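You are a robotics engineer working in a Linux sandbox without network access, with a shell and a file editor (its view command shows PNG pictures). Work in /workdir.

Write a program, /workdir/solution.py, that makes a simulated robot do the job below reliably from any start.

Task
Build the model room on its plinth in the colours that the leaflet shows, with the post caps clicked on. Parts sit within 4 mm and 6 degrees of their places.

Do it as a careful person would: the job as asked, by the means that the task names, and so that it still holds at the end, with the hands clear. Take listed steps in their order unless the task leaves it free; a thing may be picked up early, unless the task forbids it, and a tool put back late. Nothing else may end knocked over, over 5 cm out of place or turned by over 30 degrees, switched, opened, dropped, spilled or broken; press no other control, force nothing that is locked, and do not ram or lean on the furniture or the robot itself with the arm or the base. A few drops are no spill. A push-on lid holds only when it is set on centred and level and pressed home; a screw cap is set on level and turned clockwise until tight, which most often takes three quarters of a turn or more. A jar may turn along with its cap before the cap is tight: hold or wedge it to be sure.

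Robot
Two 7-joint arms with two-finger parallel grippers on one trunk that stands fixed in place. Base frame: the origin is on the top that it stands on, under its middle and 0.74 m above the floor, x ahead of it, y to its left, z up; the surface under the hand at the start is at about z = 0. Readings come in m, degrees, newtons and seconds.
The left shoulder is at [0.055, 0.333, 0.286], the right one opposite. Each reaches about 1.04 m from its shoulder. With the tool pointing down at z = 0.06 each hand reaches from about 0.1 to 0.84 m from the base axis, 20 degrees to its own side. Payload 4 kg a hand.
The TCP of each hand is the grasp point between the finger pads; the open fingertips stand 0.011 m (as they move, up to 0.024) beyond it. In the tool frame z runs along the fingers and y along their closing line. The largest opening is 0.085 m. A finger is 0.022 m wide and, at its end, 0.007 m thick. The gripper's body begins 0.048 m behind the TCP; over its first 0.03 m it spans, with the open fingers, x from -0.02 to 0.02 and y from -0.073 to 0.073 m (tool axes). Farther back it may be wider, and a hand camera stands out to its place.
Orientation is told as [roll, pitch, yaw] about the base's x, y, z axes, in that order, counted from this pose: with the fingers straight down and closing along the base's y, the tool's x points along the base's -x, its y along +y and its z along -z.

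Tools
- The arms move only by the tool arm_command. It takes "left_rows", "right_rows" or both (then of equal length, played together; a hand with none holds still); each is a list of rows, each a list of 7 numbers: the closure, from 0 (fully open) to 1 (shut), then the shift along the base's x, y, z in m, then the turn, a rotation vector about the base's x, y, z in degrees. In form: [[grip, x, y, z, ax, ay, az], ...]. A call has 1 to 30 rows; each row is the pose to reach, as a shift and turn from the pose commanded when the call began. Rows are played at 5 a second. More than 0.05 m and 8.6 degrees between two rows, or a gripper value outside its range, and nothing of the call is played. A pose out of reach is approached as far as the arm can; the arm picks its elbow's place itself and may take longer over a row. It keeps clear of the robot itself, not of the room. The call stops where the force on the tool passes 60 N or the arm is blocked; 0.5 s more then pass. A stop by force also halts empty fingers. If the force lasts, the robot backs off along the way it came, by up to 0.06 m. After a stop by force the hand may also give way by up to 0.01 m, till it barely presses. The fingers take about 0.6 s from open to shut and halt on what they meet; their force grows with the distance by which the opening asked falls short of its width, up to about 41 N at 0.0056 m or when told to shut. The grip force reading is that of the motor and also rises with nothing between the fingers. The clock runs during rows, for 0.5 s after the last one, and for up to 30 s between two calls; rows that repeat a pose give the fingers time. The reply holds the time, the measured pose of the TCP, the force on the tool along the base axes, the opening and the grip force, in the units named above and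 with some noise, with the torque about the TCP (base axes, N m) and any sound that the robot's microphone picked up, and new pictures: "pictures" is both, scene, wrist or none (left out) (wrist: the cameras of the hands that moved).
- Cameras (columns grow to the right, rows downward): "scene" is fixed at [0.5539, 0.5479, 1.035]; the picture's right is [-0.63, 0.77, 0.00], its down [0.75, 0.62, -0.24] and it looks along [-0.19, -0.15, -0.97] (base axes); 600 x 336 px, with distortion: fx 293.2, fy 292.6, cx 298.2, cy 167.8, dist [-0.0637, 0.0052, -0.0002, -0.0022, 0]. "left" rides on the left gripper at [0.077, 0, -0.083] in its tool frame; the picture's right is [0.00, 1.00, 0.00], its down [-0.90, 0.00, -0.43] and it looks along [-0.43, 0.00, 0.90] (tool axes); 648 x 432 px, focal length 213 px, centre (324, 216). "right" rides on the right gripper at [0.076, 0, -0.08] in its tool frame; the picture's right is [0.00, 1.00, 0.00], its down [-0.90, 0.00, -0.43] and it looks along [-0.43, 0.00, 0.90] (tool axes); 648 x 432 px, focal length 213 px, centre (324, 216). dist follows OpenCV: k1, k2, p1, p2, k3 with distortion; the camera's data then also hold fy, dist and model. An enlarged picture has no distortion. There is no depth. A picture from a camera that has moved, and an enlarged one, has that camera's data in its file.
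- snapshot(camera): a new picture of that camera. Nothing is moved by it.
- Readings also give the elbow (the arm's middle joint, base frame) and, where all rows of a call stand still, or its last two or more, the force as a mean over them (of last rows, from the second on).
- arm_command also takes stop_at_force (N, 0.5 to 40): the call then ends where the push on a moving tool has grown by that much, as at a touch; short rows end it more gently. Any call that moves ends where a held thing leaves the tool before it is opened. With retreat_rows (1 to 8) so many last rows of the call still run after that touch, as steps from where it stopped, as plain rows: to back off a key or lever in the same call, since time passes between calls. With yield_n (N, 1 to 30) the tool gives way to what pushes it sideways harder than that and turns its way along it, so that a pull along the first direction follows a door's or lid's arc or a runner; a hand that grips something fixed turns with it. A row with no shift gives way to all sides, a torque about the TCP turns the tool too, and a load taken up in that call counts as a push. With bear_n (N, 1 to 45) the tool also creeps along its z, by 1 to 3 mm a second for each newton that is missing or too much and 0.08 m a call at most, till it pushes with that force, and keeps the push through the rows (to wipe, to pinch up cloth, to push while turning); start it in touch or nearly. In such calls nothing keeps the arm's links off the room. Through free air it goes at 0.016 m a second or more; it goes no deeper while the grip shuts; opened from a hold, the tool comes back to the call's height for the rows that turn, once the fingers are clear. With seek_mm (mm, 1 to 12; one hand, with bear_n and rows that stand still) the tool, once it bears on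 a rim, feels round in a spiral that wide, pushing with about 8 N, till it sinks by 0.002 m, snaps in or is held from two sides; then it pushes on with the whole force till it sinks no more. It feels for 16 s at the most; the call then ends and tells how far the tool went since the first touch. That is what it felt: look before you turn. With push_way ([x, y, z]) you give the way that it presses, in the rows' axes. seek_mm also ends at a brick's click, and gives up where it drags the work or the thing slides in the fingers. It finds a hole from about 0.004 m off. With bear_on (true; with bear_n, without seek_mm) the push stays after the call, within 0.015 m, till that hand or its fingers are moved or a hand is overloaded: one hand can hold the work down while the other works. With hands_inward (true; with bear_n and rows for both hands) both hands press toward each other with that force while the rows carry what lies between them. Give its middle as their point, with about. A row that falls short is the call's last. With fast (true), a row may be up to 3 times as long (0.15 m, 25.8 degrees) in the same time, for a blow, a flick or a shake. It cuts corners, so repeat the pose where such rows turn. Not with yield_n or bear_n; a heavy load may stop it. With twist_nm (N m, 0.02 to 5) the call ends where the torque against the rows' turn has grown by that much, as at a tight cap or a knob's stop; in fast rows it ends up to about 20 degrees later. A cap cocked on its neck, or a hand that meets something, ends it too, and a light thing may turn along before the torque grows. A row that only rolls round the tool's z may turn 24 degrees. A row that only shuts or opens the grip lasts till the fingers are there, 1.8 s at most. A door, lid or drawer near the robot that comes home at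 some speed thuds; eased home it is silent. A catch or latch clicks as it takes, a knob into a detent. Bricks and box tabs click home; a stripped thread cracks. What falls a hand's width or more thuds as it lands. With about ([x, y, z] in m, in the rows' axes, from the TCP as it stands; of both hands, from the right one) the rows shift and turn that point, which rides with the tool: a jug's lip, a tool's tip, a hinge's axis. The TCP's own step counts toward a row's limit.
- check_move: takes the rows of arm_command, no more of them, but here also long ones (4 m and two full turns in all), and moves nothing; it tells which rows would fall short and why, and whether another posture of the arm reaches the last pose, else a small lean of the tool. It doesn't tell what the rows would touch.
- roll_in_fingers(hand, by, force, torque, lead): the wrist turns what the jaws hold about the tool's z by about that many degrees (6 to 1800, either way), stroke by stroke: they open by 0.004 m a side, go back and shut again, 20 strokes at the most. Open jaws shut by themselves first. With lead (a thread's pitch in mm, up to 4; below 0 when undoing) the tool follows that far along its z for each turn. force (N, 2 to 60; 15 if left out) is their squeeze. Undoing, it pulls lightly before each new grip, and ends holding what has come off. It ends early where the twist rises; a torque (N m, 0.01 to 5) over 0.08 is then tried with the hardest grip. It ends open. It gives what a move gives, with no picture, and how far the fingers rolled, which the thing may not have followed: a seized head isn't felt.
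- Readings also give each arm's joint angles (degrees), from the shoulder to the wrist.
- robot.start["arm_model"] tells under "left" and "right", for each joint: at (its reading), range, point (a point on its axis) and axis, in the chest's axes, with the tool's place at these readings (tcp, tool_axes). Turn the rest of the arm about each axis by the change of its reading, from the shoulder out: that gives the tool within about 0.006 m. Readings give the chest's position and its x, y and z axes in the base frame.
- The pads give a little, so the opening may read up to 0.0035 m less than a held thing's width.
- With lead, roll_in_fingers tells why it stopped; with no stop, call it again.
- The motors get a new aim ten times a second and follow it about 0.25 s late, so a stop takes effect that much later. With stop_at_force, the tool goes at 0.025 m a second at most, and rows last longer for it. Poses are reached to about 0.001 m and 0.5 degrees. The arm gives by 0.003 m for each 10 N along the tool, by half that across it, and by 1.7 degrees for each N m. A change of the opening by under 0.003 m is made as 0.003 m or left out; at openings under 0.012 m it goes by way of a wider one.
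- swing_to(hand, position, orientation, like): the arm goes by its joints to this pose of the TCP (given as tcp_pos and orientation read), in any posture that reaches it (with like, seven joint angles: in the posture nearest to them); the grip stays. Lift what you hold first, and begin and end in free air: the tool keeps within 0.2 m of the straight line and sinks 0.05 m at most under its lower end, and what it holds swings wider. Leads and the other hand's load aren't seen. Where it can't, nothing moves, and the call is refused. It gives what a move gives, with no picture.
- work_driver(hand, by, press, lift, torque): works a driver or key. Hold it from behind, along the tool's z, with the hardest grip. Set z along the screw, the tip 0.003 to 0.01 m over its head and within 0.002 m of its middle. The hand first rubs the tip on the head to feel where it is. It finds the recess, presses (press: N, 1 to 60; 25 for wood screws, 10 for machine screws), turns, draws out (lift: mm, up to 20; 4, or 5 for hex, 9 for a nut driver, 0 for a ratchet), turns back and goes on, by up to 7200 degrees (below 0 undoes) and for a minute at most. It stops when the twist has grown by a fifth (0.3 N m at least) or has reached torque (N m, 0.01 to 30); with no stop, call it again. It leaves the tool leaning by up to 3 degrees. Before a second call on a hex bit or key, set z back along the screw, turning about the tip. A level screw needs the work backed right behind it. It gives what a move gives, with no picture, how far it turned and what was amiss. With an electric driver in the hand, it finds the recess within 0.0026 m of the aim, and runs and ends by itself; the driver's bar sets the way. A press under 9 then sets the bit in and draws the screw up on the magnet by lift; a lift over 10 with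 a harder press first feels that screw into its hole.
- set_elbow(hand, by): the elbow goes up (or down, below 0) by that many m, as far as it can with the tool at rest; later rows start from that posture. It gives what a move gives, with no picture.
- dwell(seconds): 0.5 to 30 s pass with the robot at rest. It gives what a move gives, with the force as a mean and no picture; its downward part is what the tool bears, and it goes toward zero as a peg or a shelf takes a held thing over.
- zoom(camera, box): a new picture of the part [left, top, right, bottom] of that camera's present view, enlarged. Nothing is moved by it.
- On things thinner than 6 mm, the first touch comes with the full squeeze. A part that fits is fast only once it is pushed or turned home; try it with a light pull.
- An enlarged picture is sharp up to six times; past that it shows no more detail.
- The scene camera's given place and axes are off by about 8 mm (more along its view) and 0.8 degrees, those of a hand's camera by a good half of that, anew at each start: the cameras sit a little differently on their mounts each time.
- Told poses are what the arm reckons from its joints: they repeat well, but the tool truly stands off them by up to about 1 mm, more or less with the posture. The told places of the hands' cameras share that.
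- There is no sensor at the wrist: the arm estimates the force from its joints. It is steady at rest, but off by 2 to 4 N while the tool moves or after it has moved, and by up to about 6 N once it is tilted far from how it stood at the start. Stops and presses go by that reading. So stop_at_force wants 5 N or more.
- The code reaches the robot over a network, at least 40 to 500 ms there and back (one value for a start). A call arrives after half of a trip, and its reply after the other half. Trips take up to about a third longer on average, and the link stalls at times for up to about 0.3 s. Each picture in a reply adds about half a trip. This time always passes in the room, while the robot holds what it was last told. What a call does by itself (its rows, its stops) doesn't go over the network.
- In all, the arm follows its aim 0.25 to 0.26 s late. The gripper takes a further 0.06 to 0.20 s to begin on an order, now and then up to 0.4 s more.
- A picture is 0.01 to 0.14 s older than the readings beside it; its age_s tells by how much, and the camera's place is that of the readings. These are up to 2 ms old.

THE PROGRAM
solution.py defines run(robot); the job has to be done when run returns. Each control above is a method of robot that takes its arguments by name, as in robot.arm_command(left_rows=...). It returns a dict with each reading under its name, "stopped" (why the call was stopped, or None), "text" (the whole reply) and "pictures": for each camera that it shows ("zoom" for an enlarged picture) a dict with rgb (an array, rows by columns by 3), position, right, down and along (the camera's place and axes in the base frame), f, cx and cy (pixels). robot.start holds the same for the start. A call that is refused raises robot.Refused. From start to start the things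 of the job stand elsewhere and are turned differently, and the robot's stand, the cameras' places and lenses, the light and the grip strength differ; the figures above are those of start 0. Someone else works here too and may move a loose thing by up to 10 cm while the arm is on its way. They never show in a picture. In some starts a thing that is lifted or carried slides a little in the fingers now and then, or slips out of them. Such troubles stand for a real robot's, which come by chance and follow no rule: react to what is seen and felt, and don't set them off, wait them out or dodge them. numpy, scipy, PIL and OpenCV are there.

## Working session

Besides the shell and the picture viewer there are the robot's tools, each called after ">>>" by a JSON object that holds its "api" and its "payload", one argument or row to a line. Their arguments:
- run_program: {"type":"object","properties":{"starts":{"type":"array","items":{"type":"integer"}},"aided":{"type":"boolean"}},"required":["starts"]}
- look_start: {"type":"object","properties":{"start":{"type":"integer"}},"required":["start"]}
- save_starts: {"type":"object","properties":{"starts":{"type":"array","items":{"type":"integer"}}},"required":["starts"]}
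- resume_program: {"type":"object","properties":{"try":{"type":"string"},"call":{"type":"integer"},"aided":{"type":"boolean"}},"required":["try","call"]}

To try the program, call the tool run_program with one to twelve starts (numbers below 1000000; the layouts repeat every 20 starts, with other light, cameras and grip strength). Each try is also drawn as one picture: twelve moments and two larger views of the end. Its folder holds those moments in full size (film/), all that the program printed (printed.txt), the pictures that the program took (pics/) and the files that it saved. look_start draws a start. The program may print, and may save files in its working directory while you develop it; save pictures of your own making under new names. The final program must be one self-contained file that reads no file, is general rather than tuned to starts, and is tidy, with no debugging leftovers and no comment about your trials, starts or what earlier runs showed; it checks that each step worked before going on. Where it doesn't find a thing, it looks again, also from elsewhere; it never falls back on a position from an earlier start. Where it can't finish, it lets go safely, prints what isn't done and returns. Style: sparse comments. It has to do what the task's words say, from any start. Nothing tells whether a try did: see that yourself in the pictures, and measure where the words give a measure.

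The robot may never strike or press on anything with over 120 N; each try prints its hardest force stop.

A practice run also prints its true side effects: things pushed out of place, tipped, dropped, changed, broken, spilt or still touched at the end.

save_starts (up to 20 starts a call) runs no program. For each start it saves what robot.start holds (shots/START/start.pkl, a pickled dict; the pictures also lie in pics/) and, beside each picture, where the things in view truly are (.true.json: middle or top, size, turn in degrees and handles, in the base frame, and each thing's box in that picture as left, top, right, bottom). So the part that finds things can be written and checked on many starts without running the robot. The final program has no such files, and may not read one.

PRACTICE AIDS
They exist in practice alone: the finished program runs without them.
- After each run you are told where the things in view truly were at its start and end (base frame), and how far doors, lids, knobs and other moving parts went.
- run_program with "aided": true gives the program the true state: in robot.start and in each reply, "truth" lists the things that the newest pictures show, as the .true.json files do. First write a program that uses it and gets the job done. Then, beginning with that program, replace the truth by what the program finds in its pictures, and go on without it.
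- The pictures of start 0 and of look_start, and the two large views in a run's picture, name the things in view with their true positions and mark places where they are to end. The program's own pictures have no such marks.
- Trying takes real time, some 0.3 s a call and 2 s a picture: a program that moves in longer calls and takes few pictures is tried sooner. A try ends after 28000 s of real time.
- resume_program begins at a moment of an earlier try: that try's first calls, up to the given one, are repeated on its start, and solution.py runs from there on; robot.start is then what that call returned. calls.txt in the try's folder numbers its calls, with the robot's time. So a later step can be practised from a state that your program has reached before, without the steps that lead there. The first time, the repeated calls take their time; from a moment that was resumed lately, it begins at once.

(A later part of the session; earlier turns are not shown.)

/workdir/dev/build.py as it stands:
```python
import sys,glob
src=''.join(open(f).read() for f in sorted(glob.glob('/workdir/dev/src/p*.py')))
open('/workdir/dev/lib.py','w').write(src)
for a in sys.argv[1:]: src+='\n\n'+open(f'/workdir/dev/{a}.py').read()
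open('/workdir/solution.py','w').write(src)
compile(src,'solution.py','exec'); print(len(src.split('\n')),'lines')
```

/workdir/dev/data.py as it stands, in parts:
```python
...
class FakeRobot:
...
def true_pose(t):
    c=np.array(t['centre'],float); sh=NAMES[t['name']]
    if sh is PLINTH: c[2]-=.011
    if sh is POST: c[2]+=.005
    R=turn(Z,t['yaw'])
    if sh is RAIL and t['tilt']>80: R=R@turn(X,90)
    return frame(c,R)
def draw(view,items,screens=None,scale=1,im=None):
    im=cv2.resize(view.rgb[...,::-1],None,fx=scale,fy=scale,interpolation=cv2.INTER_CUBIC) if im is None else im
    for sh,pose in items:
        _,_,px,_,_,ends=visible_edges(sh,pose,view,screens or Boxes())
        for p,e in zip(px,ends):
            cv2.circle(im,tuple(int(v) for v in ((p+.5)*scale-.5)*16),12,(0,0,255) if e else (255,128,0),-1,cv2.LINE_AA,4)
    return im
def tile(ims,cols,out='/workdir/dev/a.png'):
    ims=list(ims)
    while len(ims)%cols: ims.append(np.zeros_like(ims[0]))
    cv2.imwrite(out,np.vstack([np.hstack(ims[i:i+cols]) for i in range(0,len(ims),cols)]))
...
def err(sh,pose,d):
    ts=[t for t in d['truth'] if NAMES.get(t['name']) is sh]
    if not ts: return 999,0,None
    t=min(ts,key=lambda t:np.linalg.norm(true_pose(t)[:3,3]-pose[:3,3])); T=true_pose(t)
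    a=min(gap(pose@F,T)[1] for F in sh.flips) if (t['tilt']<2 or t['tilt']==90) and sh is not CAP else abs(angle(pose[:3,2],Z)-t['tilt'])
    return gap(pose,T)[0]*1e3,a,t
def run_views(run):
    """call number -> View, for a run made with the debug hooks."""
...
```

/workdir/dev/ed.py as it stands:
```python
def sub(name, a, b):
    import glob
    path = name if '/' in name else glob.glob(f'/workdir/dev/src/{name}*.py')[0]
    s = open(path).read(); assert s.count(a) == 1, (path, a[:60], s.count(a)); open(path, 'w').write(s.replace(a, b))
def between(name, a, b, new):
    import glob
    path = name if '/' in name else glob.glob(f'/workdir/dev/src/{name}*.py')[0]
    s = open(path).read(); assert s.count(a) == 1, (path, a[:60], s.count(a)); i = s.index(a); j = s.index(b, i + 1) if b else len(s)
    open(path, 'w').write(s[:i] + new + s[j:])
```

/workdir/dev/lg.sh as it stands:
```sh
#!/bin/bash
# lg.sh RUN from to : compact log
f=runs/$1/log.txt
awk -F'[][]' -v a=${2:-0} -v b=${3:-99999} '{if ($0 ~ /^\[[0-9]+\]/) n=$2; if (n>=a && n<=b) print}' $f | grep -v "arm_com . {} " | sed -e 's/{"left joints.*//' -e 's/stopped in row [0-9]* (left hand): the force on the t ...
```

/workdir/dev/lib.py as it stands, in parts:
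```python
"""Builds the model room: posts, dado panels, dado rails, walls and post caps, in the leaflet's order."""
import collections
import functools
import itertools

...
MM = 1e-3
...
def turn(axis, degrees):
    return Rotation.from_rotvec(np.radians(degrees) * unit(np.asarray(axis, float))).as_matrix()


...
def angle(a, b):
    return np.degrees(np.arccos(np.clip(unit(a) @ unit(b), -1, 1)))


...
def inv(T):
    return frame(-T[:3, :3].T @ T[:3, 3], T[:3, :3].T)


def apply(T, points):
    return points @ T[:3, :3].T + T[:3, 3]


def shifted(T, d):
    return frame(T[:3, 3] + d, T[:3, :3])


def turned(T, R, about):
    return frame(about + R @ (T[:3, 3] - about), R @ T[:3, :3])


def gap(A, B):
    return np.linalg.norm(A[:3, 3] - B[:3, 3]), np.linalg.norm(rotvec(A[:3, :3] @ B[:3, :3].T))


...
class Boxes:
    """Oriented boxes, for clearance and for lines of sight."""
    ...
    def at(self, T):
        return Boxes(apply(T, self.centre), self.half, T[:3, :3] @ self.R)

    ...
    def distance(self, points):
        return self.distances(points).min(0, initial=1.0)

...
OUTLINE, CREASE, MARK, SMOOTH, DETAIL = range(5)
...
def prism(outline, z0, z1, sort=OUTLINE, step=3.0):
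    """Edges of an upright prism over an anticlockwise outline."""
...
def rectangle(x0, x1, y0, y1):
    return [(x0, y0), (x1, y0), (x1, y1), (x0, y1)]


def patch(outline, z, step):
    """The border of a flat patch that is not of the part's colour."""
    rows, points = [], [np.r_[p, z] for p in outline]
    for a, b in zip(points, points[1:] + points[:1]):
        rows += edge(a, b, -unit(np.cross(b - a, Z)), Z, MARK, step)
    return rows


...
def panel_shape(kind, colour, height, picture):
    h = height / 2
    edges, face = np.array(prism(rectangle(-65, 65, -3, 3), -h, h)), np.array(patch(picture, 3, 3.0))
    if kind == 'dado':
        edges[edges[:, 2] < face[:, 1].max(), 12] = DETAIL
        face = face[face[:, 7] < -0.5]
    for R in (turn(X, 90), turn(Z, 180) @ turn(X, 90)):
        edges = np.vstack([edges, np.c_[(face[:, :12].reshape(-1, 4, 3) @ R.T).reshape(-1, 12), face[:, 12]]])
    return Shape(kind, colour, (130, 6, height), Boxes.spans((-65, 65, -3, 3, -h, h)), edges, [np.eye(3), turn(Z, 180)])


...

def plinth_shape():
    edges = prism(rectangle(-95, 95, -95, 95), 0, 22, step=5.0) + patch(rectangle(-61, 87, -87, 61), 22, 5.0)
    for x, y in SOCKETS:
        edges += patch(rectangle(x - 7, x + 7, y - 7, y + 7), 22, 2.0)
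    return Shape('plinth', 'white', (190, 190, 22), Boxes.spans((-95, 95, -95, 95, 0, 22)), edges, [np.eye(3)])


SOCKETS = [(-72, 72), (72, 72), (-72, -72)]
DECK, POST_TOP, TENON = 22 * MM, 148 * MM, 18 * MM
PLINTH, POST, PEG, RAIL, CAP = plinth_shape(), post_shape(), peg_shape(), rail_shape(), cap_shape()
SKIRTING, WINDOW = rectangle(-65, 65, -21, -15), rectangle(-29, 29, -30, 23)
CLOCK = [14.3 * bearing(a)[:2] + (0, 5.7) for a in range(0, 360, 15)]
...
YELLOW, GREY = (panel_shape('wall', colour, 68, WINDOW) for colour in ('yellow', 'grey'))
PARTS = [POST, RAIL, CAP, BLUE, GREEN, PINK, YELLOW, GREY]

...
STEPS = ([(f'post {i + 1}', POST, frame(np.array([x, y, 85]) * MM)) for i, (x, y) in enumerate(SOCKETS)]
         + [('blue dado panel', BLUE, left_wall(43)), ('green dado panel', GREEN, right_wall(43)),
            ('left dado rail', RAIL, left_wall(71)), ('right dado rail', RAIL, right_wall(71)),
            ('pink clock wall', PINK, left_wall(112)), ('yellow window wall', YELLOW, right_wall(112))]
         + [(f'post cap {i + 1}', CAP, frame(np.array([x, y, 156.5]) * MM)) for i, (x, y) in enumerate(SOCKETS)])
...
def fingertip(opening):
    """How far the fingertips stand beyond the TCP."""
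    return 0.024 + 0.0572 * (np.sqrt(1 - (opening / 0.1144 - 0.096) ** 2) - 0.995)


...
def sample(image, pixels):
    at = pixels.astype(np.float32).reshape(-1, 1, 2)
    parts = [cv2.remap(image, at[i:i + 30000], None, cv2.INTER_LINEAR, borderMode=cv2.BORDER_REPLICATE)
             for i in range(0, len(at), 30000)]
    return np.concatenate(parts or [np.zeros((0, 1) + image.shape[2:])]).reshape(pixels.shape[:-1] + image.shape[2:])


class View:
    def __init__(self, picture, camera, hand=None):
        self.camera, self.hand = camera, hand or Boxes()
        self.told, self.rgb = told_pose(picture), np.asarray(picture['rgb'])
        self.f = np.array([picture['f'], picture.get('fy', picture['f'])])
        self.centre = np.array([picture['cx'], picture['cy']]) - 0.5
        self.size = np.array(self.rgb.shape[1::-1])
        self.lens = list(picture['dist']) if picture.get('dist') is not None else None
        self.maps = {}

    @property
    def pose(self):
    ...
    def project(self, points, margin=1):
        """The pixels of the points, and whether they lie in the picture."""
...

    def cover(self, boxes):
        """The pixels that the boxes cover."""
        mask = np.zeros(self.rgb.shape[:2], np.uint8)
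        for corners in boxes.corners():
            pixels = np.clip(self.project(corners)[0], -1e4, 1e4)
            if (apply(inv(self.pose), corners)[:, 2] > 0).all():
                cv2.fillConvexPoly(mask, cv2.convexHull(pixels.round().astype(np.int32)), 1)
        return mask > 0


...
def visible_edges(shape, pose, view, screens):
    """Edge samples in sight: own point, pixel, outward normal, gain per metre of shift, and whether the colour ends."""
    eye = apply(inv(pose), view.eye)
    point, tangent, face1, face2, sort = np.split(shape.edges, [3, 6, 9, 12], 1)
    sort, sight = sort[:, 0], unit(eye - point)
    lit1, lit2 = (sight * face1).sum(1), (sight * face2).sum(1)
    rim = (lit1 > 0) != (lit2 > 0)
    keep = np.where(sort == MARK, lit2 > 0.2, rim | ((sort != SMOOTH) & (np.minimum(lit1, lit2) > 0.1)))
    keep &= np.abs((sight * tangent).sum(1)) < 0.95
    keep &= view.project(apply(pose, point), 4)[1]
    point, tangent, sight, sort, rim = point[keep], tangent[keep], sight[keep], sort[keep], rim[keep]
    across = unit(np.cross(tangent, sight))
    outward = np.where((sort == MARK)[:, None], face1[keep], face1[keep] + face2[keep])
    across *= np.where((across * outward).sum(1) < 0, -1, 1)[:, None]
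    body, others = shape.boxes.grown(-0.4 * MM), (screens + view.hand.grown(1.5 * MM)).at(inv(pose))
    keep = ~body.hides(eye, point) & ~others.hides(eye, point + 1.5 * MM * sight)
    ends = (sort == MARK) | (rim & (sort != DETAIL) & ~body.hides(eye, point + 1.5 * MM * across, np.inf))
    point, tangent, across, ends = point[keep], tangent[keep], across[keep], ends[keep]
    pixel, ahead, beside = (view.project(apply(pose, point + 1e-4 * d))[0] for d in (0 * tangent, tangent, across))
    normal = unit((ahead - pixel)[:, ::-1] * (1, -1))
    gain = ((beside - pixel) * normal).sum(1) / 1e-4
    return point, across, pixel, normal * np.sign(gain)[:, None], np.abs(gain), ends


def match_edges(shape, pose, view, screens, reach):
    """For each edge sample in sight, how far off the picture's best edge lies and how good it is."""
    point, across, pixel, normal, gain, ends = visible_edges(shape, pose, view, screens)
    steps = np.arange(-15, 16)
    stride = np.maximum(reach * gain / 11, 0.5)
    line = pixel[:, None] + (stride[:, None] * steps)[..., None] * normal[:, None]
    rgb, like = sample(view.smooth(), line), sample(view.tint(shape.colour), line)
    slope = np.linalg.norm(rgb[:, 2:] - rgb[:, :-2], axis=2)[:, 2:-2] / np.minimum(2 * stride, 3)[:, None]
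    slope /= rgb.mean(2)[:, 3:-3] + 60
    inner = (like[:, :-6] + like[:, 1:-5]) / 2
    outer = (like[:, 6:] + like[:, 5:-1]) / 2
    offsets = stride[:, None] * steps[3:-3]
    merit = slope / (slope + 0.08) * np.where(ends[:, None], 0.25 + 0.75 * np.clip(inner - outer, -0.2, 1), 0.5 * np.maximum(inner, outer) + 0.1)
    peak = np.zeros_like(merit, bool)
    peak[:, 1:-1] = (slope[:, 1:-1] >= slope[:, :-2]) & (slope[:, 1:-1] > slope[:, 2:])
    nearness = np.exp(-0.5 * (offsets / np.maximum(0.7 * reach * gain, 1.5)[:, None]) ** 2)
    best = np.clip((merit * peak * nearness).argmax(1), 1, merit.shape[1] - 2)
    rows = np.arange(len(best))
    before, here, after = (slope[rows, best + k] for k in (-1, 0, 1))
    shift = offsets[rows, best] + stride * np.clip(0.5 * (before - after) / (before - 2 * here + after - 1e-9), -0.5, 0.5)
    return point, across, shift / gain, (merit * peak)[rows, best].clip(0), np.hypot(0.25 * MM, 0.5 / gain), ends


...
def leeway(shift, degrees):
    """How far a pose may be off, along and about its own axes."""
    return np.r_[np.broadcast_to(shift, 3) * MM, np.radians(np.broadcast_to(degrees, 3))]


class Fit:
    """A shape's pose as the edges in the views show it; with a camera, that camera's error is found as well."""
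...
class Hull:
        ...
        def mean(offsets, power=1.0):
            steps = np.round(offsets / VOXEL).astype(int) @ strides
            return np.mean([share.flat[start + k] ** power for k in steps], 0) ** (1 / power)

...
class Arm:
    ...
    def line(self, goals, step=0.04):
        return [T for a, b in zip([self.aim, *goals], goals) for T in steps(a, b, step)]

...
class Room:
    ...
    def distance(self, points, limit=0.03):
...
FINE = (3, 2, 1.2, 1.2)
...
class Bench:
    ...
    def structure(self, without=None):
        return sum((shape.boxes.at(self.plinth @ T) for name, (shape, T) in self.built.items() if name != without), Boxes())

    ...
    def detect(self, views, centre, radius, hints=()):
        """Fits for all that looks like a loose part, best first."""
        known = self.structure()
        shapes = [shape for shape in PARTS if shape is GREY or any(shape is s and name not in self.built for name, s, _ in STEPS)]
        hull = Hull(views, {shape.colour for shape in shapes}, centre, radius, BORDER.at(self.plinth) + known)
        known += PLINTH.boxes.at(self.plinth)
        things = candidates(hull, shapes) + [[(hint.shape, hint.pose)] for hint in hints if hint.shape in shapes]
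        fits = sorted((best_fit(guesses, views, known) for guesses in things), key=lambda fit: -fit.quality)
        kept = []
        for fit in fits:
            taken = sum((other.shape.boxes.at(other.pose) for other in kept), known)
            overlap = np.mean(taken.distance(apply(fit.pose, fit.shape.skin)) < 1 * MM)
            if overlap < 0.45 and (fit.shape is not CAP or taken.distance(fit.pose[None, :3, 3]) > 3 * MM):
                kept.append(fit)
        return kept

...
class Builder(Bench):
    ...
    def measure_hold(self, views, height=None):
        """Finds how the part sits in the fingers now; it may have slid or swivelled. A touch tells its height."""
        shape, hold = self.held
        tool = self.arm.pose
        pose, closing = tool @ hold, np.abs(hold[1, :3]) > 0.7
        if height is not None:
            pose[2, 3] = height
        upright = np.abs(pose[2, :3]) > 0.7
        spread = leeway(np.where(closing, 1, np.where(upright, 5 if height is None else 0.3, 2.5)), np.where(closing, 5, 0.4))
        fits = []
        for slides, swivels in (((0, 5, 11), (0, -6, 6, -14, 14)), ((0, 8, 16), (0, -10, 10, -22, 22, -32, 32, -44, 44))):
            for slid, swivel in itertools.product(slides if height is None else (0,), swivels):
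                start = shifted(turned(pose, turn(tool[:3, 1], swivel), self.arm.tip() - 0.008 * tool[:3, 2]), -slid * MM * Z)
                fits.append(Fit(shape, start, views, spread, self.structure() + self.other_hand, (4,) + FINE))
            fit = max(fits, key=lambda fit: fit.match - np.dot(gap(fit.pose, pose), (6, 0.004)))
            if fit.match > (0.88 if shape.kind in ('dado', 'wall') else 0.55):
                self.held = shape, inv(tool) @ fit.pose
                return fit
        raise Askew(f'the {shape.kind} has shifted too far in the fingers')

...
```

View /workdir/dev/a.png

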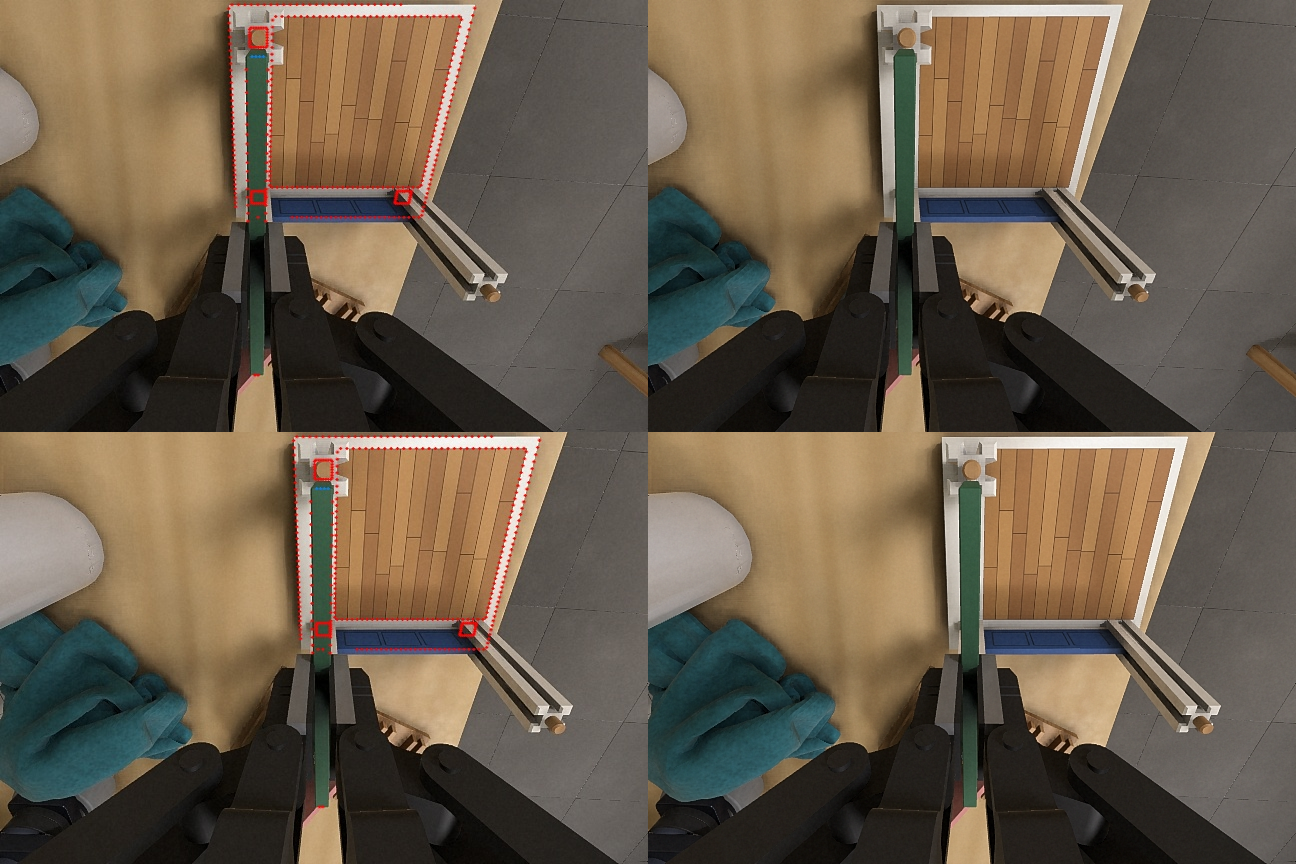

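```bash
cd /workdir/dev && cat > t21.py <<'E'
from data import *
V=run_views('021_start18')
ims=[]
ns=[n for n in V if 140<n<160]; print(ns)
for n in (186,218,ns[-1]):
    v=V[n]; m=v.m; sh=PARTS[m['held'][0]] if m['held'] else None
    if sh is None: continue
    pose=m['tool']@m['held'][1]
    fit=Fit(sh,pose,[v],leeway((2.5,1,5),(.4,5,.4)),None,(4,)+FINE)
    print(n,(inv(m['tool'])@fit.pose)[:3,3]*1e3)
    c=v.project(apply(fit.pose,np.array([[s*.065,0,.021] for s in (1,-1)])))[0]; c=c[np.argsort(c[:,1])]
    S=6
    im=draw(v,[(sh,fit.pose)],scale=S); raw=draw(v,[],scale=S)
    for cc in c:
      x,y=(cc*S).astype(int); y=np.clip(y,150,im.shape[0]-150)
      ims+= [np.clip(i[y-150:y+150,x-150:x+150]*1.6,0,255).astype(np.uint8) for i in (im,raw)]
tile(ims,4)
E
python3 t21.py
```

```text
[141, 143, 144, 158]
186 [-1.67762232 -0.04010939 36.23847675]
218 [ 3.0016662  -0.16522995 33.95664008]
```

View /workdir/dev/a.png

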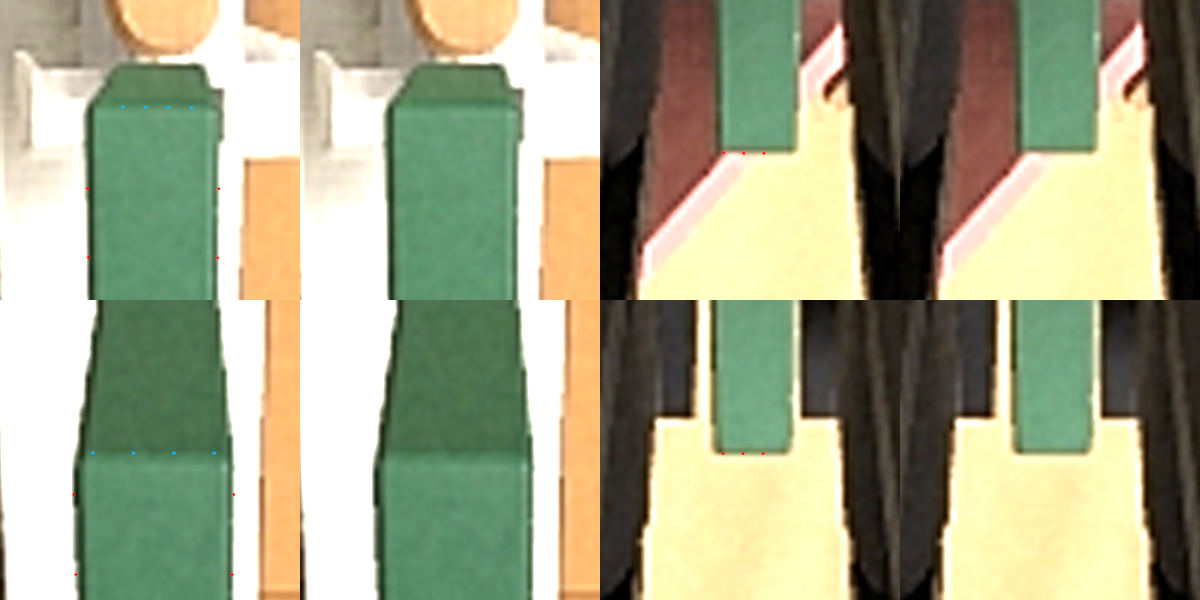

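```bash
cd /workdir/dev && cat > t22.py <<'E'
from data import *
for run in sys.argv[2:]:
    V=run_views(run); ns=sorted(V)
    for a,b in zip(ns,ns[1:]):
        m=V[b].m
        if b!=a+1 or not m['held'] or PARTS[m['held'][0]].kind not in sys.argv[1]: continue
        sh=PARTS[m['held'][0]]; r=FakeRobot()
        class A: pass
        B=Builder.__new__(Builder); B.arm=A(); B.arm.pose=m['tool']; B.arm.tip=lambda: apply(m['tool'],fingertip(m['width'])*Z)
        B.plinth=m['plinth']; B.built={n:(s,T) for n,s,T in STEPS if n in m['built']}; B.other_hand=Boxes(); B.held=(sh,m['held'][1])
        try: f=B.measure_hold([V[a],V[b]])
        except Askew: print(run,b,'ASKEW'); continue
        e,_,t=err(sh,f.pose,dict(truth=m['truth'])); d=f.pose[:3,:3].T@(f.pose[:3,3]-true_pose(t)[:3,3])*1e3
        print(run,b,sh.colour,f'm{f.match:.2f} n{f.count}',d.round(1),f'tilt {angle(f.pose[:3,2],Z):.1f} true {t["tilt"]}')
E
python3 build.py; python3 t22.py dado 021_start18 018_start4 > /tmp/a.txt
python3 - <<'E'
from ed import *
sub('p2', "edges[edges[:, 2] < face[:, 1].max(), 12] = DETAIL", "edges[(edges[:, 2] < face[:, 1].max()) & (np.abs(edges[:, 4]) < 0.5), 12] = DETAIL")
E
python3 build.py; python3 t22.py dado 021_start18 018_start4 > /tmp/b.txt; paste /tmp/a.txt <(cut -d' ' -f4- /tmp/b.txt)
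```

```text
1934 lines
1934 lines
021_start18 141 blue m1.10 n72 [ 0.6  0.3 -3.1] tilt 0.4 true 0	m1.06 n80 [ 0.8  0.3 -1.8] tilt 1.2 true 0
021_start18 144 blue m1.10 n68 [ 0.9  0.5 -4. ] tilt 1.1 true 0	m1.07 n76 [ 1.   0.5 -3.9] tilt 1.0 true 0
021_start18 183 green m1.10 n72 [ 2.3 -0.6 -2.1] tilt 0.9 true 0	m0.93 n84 [-0.2 -0.6 -0.7] tilt 1.2 true 0
021_start18 186 green m1.10 n72 [ 2.8 -0.8 -2.4] tilt 0.3 true 1	m0.92 n84 [ 0.2 -0.8 -0.8] tilt 0.4 true 1
021_start18 193 green m1.11 n72 [ 2.4 -0.2 -3. ] tilt 0.2 true 1	m0.94 n84 [-0.2 -0.1 -1.1] tilt 0.2 true 1
021_start18 196 green m1.11 n73 [ 3.3 -0.6 -2.3] tilt 0.2 true 1	m1.00 n86 [-2.7 -0.6 -6.8] tilt 10.4 true 1
021_start18 203 green m1.11 n74 [ 2.6 -0.1 -2.5] tilt 0.0 true 1	m0.94 n86 [-0.4 -0.  -0.3] tilt 0.2 true 1
021_start18 206 green m1.11 n72 [ 2.9 -0.7 -2.3] tilt 0.2 true 1	m0.93 n84 [-0.2 -0.7 -0.6] tilt 0.1 true 1
021_start18 215 green m1.08 n72 [ 1.1 -0.6 -2.7] tilt 10.8 true 10	m1.07 n80 [ 1.2 -0.6 -2.7] tilt 10.8 true 10
021_start18 218 green m1.15 n74 [ 1.1 -0.2 -0.7] tilt 1.2 true 1	m1.11 n82 [ 1.  -0.2 -0.6] tilt 1.2 true 1
018_start4 242 blue m1.09 n72 [ 0.7 -0.8 -1.3] tilt 0.4 true 0	m1.06 n80 [ 0.7 -0.8 -1.3] tilt 0.4 true 0
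018_start4 281 green m1.14 n102 [-0.8 -1.6 -1.9] tilt 0.7 true 1	m1.10 n110 [-0.8 -1.6 -1.9] tilt 0.8 true 1
018_start4 284 green m1.15 n100 [-0.5 -1.6 -2.2] tilt 0.1 true 0	m1.11 n108 [-0.5 -1.6 -2.2] tilt 0.1 true 0
```

```bash
cd /workdir/dev && python3 - <<'E'
from ed import *
sub('p3', "(np.minimum(lit1, lit2) > 0.1)))", "(np.minimum(lit1, lit2) > (0.03 if shape.kind in PANELS else 0.1))))")
sub('p2', "PARTS = [POST,", "PANELS = ('dado', 'wall')\nPARTS = [POST,")
sub('p7', "shape.kind in ('dado', 'wall')", "shape.kind in PANELS")
E
python3 build.py; python3 t22.py dado,wall 021_start18 018_start4 019_start16
```

```text
1935 lines
021_start18 141 blue m1.08 n80 [ 0.6  0.3 -3. ] tilt 0.3 true 0
021_start18 144 blue m1.07 n80 [ 0.7  0.5 -3.6] tilt 0.3 true 0
021_start18 183 green m1.06 n85 [ 0.3 -0.6 -2.4] tilt 0.4 true 0
021_start18 186 green m1.05 n84 [ 0.2 -0.8 -0.7] tilt 0.3 true 1
021_start18 193 green m1.10 n84 [-0.  -0.1 -0.7] tilt 0.6 true 1
021_start18 196 green m1.10 n84 [ 0.8 -0.6 -0.2] tilt 0.7 true 1
021_start18 203 green m1.11 n86 [-0.2 -0.1  0.1] tilt 0.8 true 1
021_start18 206 green m1.06 n85 [ 0.5 -0.7 -4.7] tilt 1.4 true 1
021_start18 215 green m1.07 n80 [ 1.2 -0.6 -2.7] tilt 10.8 true 10
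021_start18 218 green m1.11 n82 [ 1.  -0.2 -0.6] tilt 1.2 true 1
021_start18 361 pink m1.07 n129 [ 0.7  0.2 -0.4] tilt 0.2 true 0
021_start18 364 pink m1.07 n114 [ 0.9  0.2 -0.4] tilt 0.1 true 0
021_start18 399 yellow m1.08 n80 [-0.6  0.2 -0.6] tilt 0.4 true 0
021_start18 402 yellow m1.07 n76 [ 0.3  0.4 -1.3] tilt 0.3 true 0
018_start4 242 blue m1.06 n80 [ 0.7 -0.8 -1.3] tilt 0.4 true 0
018_start4 281 green m1.10 n110 [-0.8 -1.6 -1.9] tilt 0.8 true 1
018_start4 284 green m1.11 n108 [-0.5 -1.6 -2.2] tilt 0.1 true 0
018_start4 396 pink m1.01 n80 [ 0.1 -0.8  0.2] tilt 0.2 true 0
018_start4 429 yellow m1.10 n87 [-1.4 -1.   0.1] tilt 0.4 true 0
019_start16 140 blue m1.13 n42 [ 0.1  0.6 -0.7] tilt 0.6 true 0
019_start16 143 blue m1.14 n42 [ 0.9  0.9 -1. ] tilt 0.7 true 1
019_start16 197 green m1.16 n62 [ 0.4 -0.1 -0.5] tilt 0.1 true 0
019_start16 354 pink m1.08 n102 [-0.6 -0.1  0.3] tilt 0.3 true 0
019_start16 388 ASKEW
019_start16 391 ASKEW
019_start16 399 ASKEW
019_start16 402 ASKEW
019_start16 409 ASKEW
019_start16 418 ASKEW
019_start16 429 ASKEW
019_start16 440 ASKEW
019_start16 451 ASKEW
019_start16 462 ASKEW
019_start16 473 ASKEW
```

```bash
cd /workdir && dev/lg.sh 021_start18 300 345 190 | grep -v pegs; cd dev;  python3 t22.py rail 021_start18 018_start4 019_start16
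```

```text
[304]  pick -> w0.0119
[308]  measure_hold -> rail/whi q0.86 s0.76 n140 (314.6,341.0,204.7)y-85.5t3.8 true(316,340,200)y-86t1 hold(1.4,-0.3,14.5)(-0.0,-1.1,-0.3)
[311]  measure_hold -> rail/whi q0.82 s0.73 n142 (314.0,338.6,178.2)y-85.3t3.0 true(315,339,171)y-86t4 hold(-0.1,-1.2,10.6)(-0.0,1.8,-0.4)
[314]  measure_hold -> rail/whi q0.82 s0.73 n140 (315.5,340.4,176.4)y-85.8t1.5 true(317,340,167)y-86t7 hold(0.1,-0.9,9.6)(0.0,3.2,-0.5)
[317]  slide_in -> False tcp(316.5,339.9,172.7) seat(316.0,340.1,80.8) (0,) true(317,339,155)y-86t0
[322]  measure_hold -> rail/whi q0.95 s0.76 n138 (313.8,340.3,190.0)y94.0t1.3 true(314,340,192)y94t0 hold(-0.3,0.4,18.9)(0.1,2.1,-0.2)
[325]  measure_hold -> rail/whi q0.99 s0.79 n136 (315.4,339.9,175.5)y94.4t0.4 true(316,340,176)y94t1 hold(-0.1,0.4,18.6)(0.1,2.6,-0.1)
[333]  slide_in -> True tcp(315.3,339.1,97.7) seat(315.7,338.8,89.6) (0.008,) true(316,340,80)y94t0
[341]  find_in_place -> off(0.4,0.1,-0.6)t2.8 seat(315.3,339.5,70.9) true(316,340,71)y94t0
021_start18 268 white m0.92 n141 [-0.4  1.1  5.2] tilt 4.7 true 0
021_start18 271 white m0.98 n136 [0.5 0.1 0.4] tilt 4.1 true 5
021_start18 274 white m0.95 n140 [0.4 0.7 0.7] tilt 0.1 true 1
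021_start18 308 white m0.86 n140 [-1.4 -1.3  4.6] tilt 3.8 true 1
021_start18 311 white m0.82 n142 [-0.  -1.   7.2] tilt 3.0 true 4
021_start18 314 white m0.82 n140 [-0.7 -1.5  9.4] tilt 1.5 true 7
021_start18 322 white m0.95 n138 [ 0.3  0.1 -2. ] tilt 1.3 true 0
021_start18 325 white m0.99 n136 [-0.   0.6 -0.5] tilt 0.4 true 1
018_start4 325 white m0.73 n132 [ 0.5 -1.1 -1.2] tilt 1.0 true 0
018_start4 361 white m0.88 n142 [-0.6 -1.1 -2.5] tilt 1.7 true 0
019_start16 237 white m0.95 n123 [-0.4  0.2 -0.6] tilt 0.6 true 1
019_start16 318 white m0.97 n123 [ 0.9  0.3 -1.4] tilt 1.3 true 179
```

```bash
cd /workdir/dev && cat > t23.py <<'E'
from data import *
V=run_views(sys.argv[1]); ims=[]
for b in map(int,sys.argv[2:]):
    m=V[b].m; sh=PARTS[m['held'][0]]; tool=m['tool']; pose=tool@m['held'][1]; views=[V[b-1],V[b]]
    tip=apply(tool,fingertip(m['width'])*Z); closing=np.abs(m['held'][1][1,:3])>.7; upright=np.abs(pose[2,:3])>.7
    spread=leeway(np.where(closing,1,np.where(upright,5,2.5)),np.where(closing,5,.4))
    S=sum((s.boxes.at(m['plinth']@T) for n,s,T in STEPS if n in m['built']),Boxes()); fits=[]
    for slid in (0,3,6,9,12):
      for sw in (0,-5,5,-10,10):
        st=shifted(turned(pose,turn(tool[:3,1],sw),tip-.008*tool[:3,2]),-slid*MM*Z)
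        f=Fit(sh,st,views,spread,S,(4,)+FINE); e,_,t=err(sh,f.pose,dict(truth=m['truth']))
        fits.append((f.match,slid,sw,(f.pose[:3,:3].T@(f.pose[:3,3]-true_pose(t)[:3,3])*1e3).round(1),round(angle(f.pose[:3,2],Z),1),round(f.score,2),f))
    fits.sort(key=lambda x:-x[0]); print(b,t['tilt'])
    for x in fits[:6]: print('  %.2f'%x[0],*x[1:-1])
    ims+=[draw(V[b],[(sh,fits[0][-1].pose)],scale=2)[:800,450:850],draw(V[b],[],scale=2)[:800,450:850]]
tile(ims,4)
E
python3 t23.py 021_start18 311 314
```

```text
311 4
  0.82 6 0 [ 0.  -1.   6.2] 3.4 0.75
  0.82 0 0 [-0.  -1.   7.2] 3.0 0.73
  0.80 3 5 [-0.1 -1.   6.7] 3.8 0.73
  0.80 0 -5 [-0.1 -1.   6.5] 3.3 0.72
  0.80 3 -5 [-0.  -1.   6.2] 3.1 0.72
  0.80 6 -5 [ 0.  -1.   6.1] 3.0 0.72
314 7
  0.83 12 -5 [-0.7 -1.5  8.4] 2.0 0.75
  0.83 9 0 [-0.8 -1.5  8.7] 2.3 0.75
  0.81 0 5 [-0.8 -1.5  9.8] 1.9 0.73
  0.81 3 -5 [-0.7 -1.5  9.5] 1.5 0.73
  0.81 9 -5 [-0.7 -1.5  9.2] 1.3 0.72
  0.81 0 0 [-0.8 -1.5  9.7] 1.8 0.73
```

View /workdir/dev/a.png

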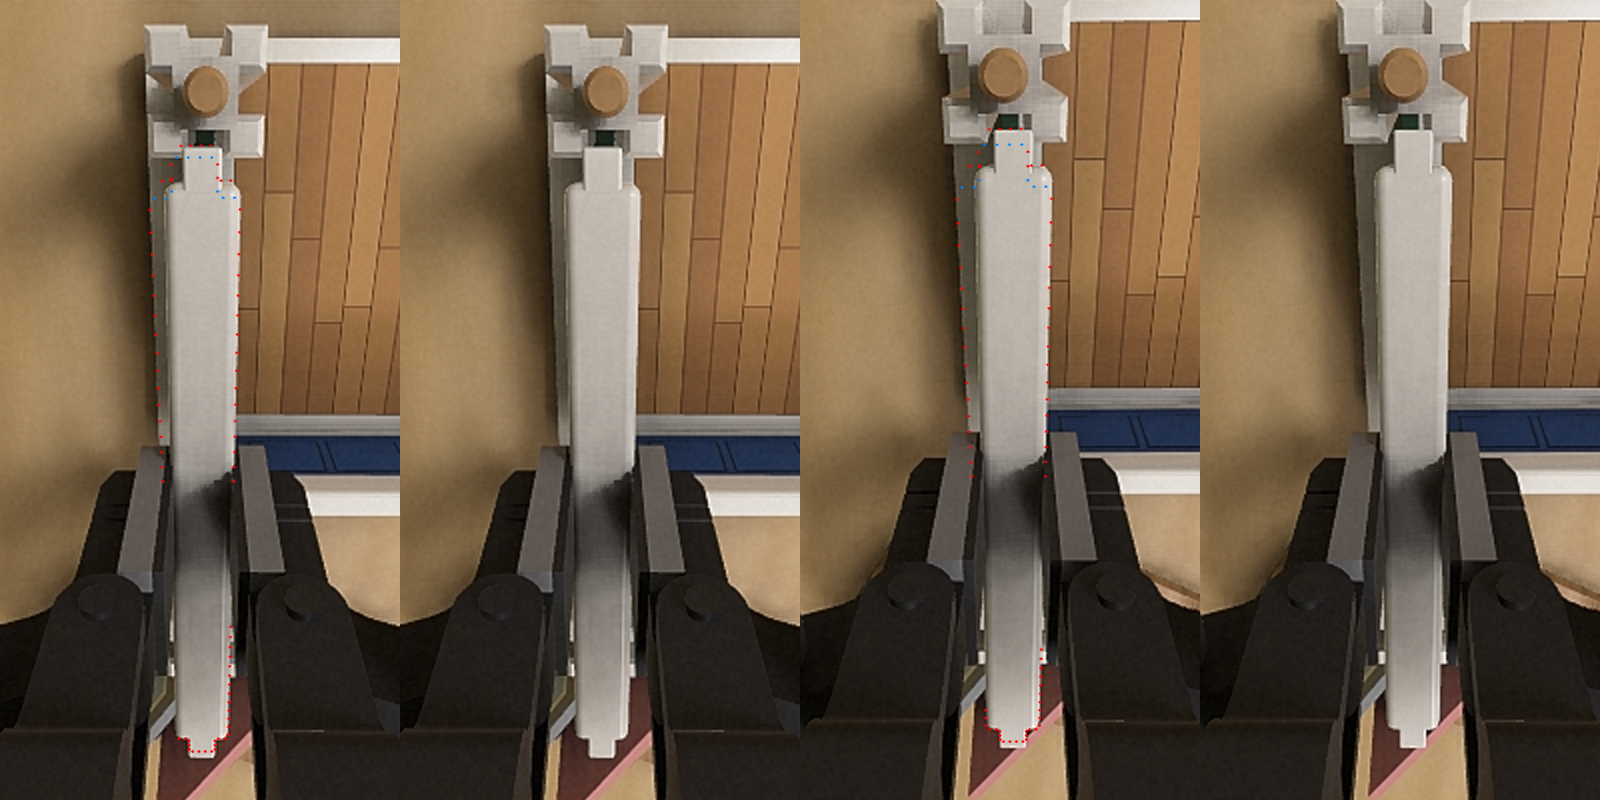

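```bash
cd /workdir/dev && sed -e 's/S,(4,)+FINE)/S,eval(os.environ["R"]))/' -e '1a import os' t23.py > t24.py; for R in "(1.5,1.2,1.2,1.2)" "(1,1,1,1,1)"; do echo $R; R=$R python3 t24.py 021_start18 268 308 311 314 325 | awk 'NR%7<4 && NR%7>0'; done
```

```text
(1.5,1.2,1.2,1.2)
268 0
  0.81 0 5 [ 0.5  0.4 -3.5] 3.4 0.6
  0.80 3 5 [ 0.7  0.3 -5.7] 4.0 0.6
308 1
  0.90 0 0 [-0.2 -1.3  3.8] 3.5 0.78
  0.89 0 5 [-0.2 -1.3  4.1] 4.1 0.78
311 4
  0.79 0 0 [-2.1 -1.   7.2] 2.9 0.7
  0.74 0 5 [-2.  -0.9  5.6] 5.2 0.56
314 7
  0.83 9 -5 [-0.7 -1.5  8.6] 2.1 0.75
  0.83 9 0 [-0.7 -1.5  8.7] 2.3 0.75
325 1
  1.01 0 5 [-0.1  0.6 -0.3] 0.7 0.8
  0.99 3 0 [ 0.   0.6 -0.8] 0.2 0.79
(1,1,1,1,1)
268 0
  0.81 0 5 [ 0.5  0.4 -3.7] 3.4 0.6
  0.80 6 0 [ 0.7  0.3 -6. ] 2.6 0.59
308 1
  0.91 0 0 [-0.2 -1.3  4. ] 3.6 0.79
  0.90 3 0 [-0.1 -1.3  3.6] 3.4 0.79
311 4
  0.74 0 5 [-2.  -0.9  5.7] 5.2 0.56
  0.73 3 5 [ 0.7 -0.4 -2.7] 1.3 0.56
314 7
  0.83 9 0 [-0.8 -1.5  8.8] 2.4 0.75
  0.82 6 -5 [-0.7 -1.5  9.4] 1.5 0.73
325 1
  1.01 0 0 [-0.   0.6 -0.5] 0.4 0.8
  1.00 0 5 [-0.1  0.6 -0.3] 0.8 0.8
```

```bash
cd /workdir/dev && python3 - <<'E'
from ed import *
sub('p3', '''        self.maps = {}

''', '''        self.maps, self.heed = {}, None

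''')
sub('p3', '''    def cover(self, boxes):''', '''    def ignoring(self, loops):
        """The same view, with the edges along these closed lines taken as explained."""
        view = copy.copy(self)
        view.heed = np.ones(self.rgb.shape[:2], np.float32)
        for loop in loops:
            pixels = np.clip(self.project(loop)[0], -1e4, 1e4)
            cv2.polylines(view.heed, [(16 * pixels).astype(np.int32)], True, 0.0, 2 + int(self.f[0] / 250), shift=4)
        return view

    def cover(self, boxes):''')
sub('p1', 'import collections\n', 'import collections\nimport copy\n')
sub('p3', '''    peak = np.zeros_like(merit, bool)
''', '''    if view.heed is not None:
        merit *= np.maximum(sample(view.heed, line[:, 3:-3]), 0.1)
    peak = np.zeros_like(merit, bool)
''')
sub('p2', '''def plinth_shape():
    edges = prism(rectangle(-95, 95, -95, 95), 0, 22, step=5.0) + patch(rectangle(-61, 87, -87, 61), 22, 5.0)''', '''def plinth_shape():
    edges = prism(BASE, 0, 22, step=5.0) + patch(FLOOR, 22, 5.0)''')
sub('p2', '''SOCKETS = [(-72, 72), (72, 72), (-72, -72)]
''', '''SOCKETS = [(-72, 72), (72, 72), (-72, -72)]
BASE, FLOOR = rectangle(-95, 95, -95, 95), rectangle(-61, 87, -87, 61)
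PLINTH_LINES = np.array([[(x, y, z) for x, y in loop] for loop, z in ((BASE, 0), (BASE, 22), (FLOOR, 22))]) * MM
''')
sub('p7', '''        fits = []
        for slides, swivels''', '''        fits = []
        if shape is RAIL:
            views = [view.ignoring(apply(self.plinth, PLINTH_LINES)) for view in views]
        for slides, swivels''')
E
python3 build.py;  python3 t22.py rail 021_start18 018_start4 019_start16
```

```text
1951 lines
021_start18 268 white m0.72 n146 [ 0.   0.6 -0.9] tilt 0.9 true 0
021_start18 271 white m0.88 n136 [0.5 0.1 0.4] tilt 4.0 true 5
021_start18 274 white m0.85 n138 [0.4 0.7 0.6] tilt 0.2 true 1
021_start18 308 white m0.72 n142 [-0.  -0.9 -2.8] tilt 2.7 true 1
021_start18 311 white m0.73 n142 [ 0.5 -0.5 -1.5] tilt 5.0 true 4
021_start18 314 white m0.76 n142 [ 0.2 -1.   0.6] tilt 6.6 true 7
021_start18 322 white m0.87 n138 [ 0.1  0.2 -0.9] tilt 0.4 true 0
021_start18 325 white m0.92 n136 [-0.   0.6 -0.6] tilt 0.4 true 1
018_start4 325 white m0.74 n138 [ 0.7 -1.  -2.3] tilt 2.8 true 0
018_start4 361 white m0.93 n138 [-0.9 -1.1 -1. ] tilt 0.5 true 0
019_start16 237 white m0.74 n123 [-0.4  0.2 -0.2] tilt 0.3 true 1
019_start16 318 white m0.72 n123 [ 0.8  0.3 -1.1] tilt 1.4 true 179
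```

```bash
cd /workdir/dev && python3 t22.py post,cap,dado,wall 021_start18 018_start4 > /tmp/a.txt; python3 - <<'E'
from ed import *
sub('p7', '''        fits = []
        if shape is RAIL:
            views = [view.ignoring(apply(self.plinth, PLINTH_LINES)) for view in views]
''', '''        fits, views = [], [view.ignoring(apply(self.plinth, PLINTH_LINES)) for view in views]
''')
sub('p6', '''            overlap = np.mean(taken.distance(apply(fit.pose, fit.shape.skin)) < 1 * MM)
            if overlap < 0.45 and (fit.shape is not CAP or taken.distance(fit.pose[None, :3, 3]) > 3 * MM):''',
'''            clearance = taken.distance(apply(fit.pose, fit.shape.skin))
            separate = np.mean(clearance < 1 * MM) < 0.45 and np.mean(clearance < -1.5 * MM) < 0.12
            if separate and (fit.shape is not CAP or taken.distance(fit.pose[None, :3, 3]) > 3 * MM):''')
E
python3 build.py; python3 t22.py post,cap,dado,wall 021_start18 018_start4 > /tmp/b.txt; paste <(cut -d' ' -f2- /tmp/a.txt) <(cut -d' ' -f4- /tmp/b.txt)
```

```text
1950 lines
49 white m0.81 n102 [-0.5  0.8  0.1] tilt 0.3 true 0	m0.75 n102 [-0.4  0.8  0. ] tilt 0.3 true 0
54 white m0.77 n92 [-0.2  0.7  0.6] tilt 0.2 true 0	m0.74 n92 [-0.1  0.7  0.5] tilt 0.2 true 0
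79 white m0.77 n118 [ 0.4  0.2 -4.6] tilt 1.4 true 0	m0.72 n118 [ 0.4  0.2 -4.7] tilt 1.4 true 0
84 white m0.80 n94 [ 0.4  0.9 -4.8] tilt 1.0 true 1	m0.76 n93 [ 0.4  0.9 -4.9] tilt 1.0 true 1
110 white m0.84 n108 [-0.2  0.2 -0.1] tilt 0.4 true 0	m0.73 n102 [-0.3  0.3  0. ] tilt 0.4 true 0
115 white m0.80 n93 [-0.   0.2  0.4] tilt 0.1 true 0	m0.71 n92 [-0.   0.2  0.4] tilt 0.1 true 0
141 blue m1.08 n80 [ 0.6  0.3 -3. ] tilt 0.3 true 0	
144 blue m1.07 n80 [ 0.7  0.5 -3.6] tilt 0.3 true 0	
183 green m1.06 n85 [ 0.3 -0.6 -2.4] tilt 0.4 true 0	m1.06 n85 [ 0.4 -0.6 -4.3] tilt 0.3 true 0
186 green m1.05 n84 [ 0.2 -0.8 -0.7] tilt 0.3 true 1	m1.01 n85 [ 0.8 -0.8 -5.1] tilt 0.9 true 1
193 green m1.10 n84 [-0.  -0.1 -0.7] tilt 0.6 true 1	m1.09 n84 [-0.  -0.1 -0.8] tilt 0.5 true 1
196 green m1.10 n84 [ 0.8 -0.6 -0.2] tilt 0.7 true 1	m1.05 n84 [ 0.7 -0.6 -0.3] tilt 0.6 true 1
203 green m1.11 n86 [-0.2 -0.1  0.1] tilt 0.8 true 1	m1.01 n86 [ 0.  -0.1 -2.4] tilt 1.6 true 1
206 green m1.06 n85 [ 0.5 -0.7 -4.7] tilt 1.4 true 1	m1.02 n85 [ 0.5 -0.8 -5. ] tilt 1.4 true 1
215 green m1.07 n80 [ 1.2 -0.6 -2.7] tilt 10.8 true 10	m0.95 n84 [ 0.8 -0.5 -0.1] tilt 9.8 true 10
218 green m1.11 n82 [ 1.  -0.2 -0.6] tilt 1.2 true 1	m1.06 n82 [ 1.  -0.2 -0.6] tilt 1.2 true 1
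361 pink m1.07 n129 [ 0.7  0.2 -0.4] tilt 0.2 true 0	m1.03 n129 [ 0.7  0.2 -0.4] tilt 0.2 true 0
364 pink m1.07 n114 [ 0.9  0.2 -0.4] tilt 0.1 true 0	m1.01 n114 [ 0.9  0.2 -0.4] tilt 0.1 true 0
399 yellow m1.08 n80 [-0.6  0.2 -0.6] tilt 0.4 true 0	m1.00 n80 [-0.6  0.2 -0.5] tilt 0.5 true 0
402 yellow m1.07 n76 [ 0.3  0.4 -1.3] tilt 0.3 true 0	m0.90 n76 [ 0.3  0.3 -1.4] tilt 0.3 true 0
444 gold m1.08 n68 [ 0.8 -0.5 -0.2] tilt 1.8 true 2	m1.08 n68 [ 0.8 -0.5 -0.2] tilt 1.8 true 2
482 gold m1.09 n68 [ 0.2  0.4 -1.2] tilt 0.2 true 0	m1.09 n68 [ 0.2  0.4 -1.2] tilt 0.2 true 0
519 gold m1.06 n66 [ 1.9 -0.3 -1.5] tilt 0.9 true 0	m0.97 n66 [ 1.9 -0.3 -1.5] tilt 0.9 true 0
41 white m0.80 n160 [-1.5 -1.7  0.8] tilt 0.0 true 0	m0.77 n160 [-1.5 -1.7  0.8] tilt 0.0 true 0
46 white m0.74 n108 [-1.5 -1.1  1. ] tilt 0.2 true 0	m0.68 n108 [-1.4 -1.1  1. ] tilt 0.2 true 0
73 ASKEW	
78 white m0.73 n91 [-0.6  0.   0.7] tilt 0.5 true 1	m0.69 n91 [-0.5  0.1  0.6] tilt 0.4 true 1
210 white m0.57 n142 [-1.3 -0.1  0.2] tilt 0.4 true 0	m0.57 n160 [-1.2 -0.1  0.2] tilt 0.4 true 0
215 ASKEW	
242 blue m1.06 n80 [ 0.7 -0.8 -1.3] tilt 0.4 true 0	m0.88 n85 [ 1.  -0.8 -4.3] tilt 0.1 true 0
281 green m1.10 n110 [-0.8 -1.6 -1.9] tilt 0.8 true 1	m0.97 n112 [-0.6 -1.5 -4.3] tilt 0.8 true 1
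284 green m1.11 n108 [-0.5 -1.6 -2.2] tilt 0.1 true 0	m1.10 n108 [-0.4 -1.5 -4.1] tilt 0.1 true 0
396 pink m1.01 n80 [ 0.1 -0.8  0.2] tilt 0.2 true 0	
429 yellow m1.10 n87 [-1.4 -1.   0.1] tilt 0.4 true 0	
463 gold m1.06 n64 [ 0.3 -0.9 -0.2] tilt 0.7 true 0	m0.81 n64 [ 0.6 -0.9 -0.7] tilt 0.8 true 0
502 gold m1.10 n68 [-0.1 -0.4 -1.6] tilt 0.9 true 0	m1.10 n68 [-0.1 -0.4 -1.6] tilt 0.9 true 0
537 gold m1.11 n64 [-0.2 -0.8 -0.5] tilt 0.6 true 0	m0.86 n66 [ 0.1 -0.7 -0.8] tilt 0.9 true 0
```

```bash
cd /workdir/dev && python3 - <<'E'
from ed import *
between('p7', '''        fits, views = [], [view.ignoring''', '''        raise Askew''', '''        if shape is RAIL:
            views = [view.ignoring(apply(self.plinth, PLINTH_LINES)) for view in views]
        fits = []
        for slides, swivels, enough in (((0, 5, 11), (0, -6, 6, -14, 14), 0.65),
                                        ((0, 8, 16), (0, -10, 10, -22, 22, -32, 32, -44, 44), 0.42)):
            for slid, swivel in itertools.product(slides if height is None else (0,), swivels):
                start = shifted(turned(pose, turn(tool[:3, 1], swivel), self.arm.tip() - 0.008 * tool[:3, 2]), -slid * MM * Z)
                fits.append(Fit(shape, start, views, spread, self.structure() + self.other_hand, (4,) + FINE))
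            fit = max(fits, key=lambda fit: fit.match - np.dot(gap(fit.pose, pose), (6, 0.004)))
            if fit.match > (0.88 if shape.kind in PANELS else enough):
                self.held = shape, inv(tool) @ fit.pose
                return fit
''')
E
python3 build.py; python3 t22.py post 018_start4 019_start16; python3 build.py debug
```

```text
1953 lines
018_start4 41 white m0.80 n160 [-1.5 -1.7  0.8] tilt 0.0 true 0
018_start4 46 white m0.74 n108 [-1.5 -1.1  1. ] tilt 0.2 true 0
018_start4 73 white m0.49 n102 [-0.5 -0.3  0.5] tilt 0.5 true 0
018_start4 78 white m0.73 n91 [-0.6  0.   0.7] tilt 0.5 true 1
018_start4 210 white m0.57 n142 [-1.3 -0.1  0.2] tilt 0.4 true 0
018_start4 215 white m0.49 n94 [-0.6 -0.1 -0.2] tilt 0.2 true 0
019_start16 48 white m0.86 n102 [0.2 0.4 0.5] tilt 0.3 true 0
019_start16 53 white m0.80 n93 [0.6 1.  0.1] tilt 0.1 true 0
019_start16 78 white m0.88 n108 [ 0.1 -0.5  1.1] tilt 0.2 true 0
019_start16 83 white m0.92 n91 [-0.1  0.   0.9] tilt 0.4 true 0
019_start16 109 white m0.90 n100 [-0.1  0.7  0.6] tilt 0.1 true 0
019_start16 114 white m0.91 n91 [0.5 0.9 0. ] tilt 0.3 true 0
2084 lines
```

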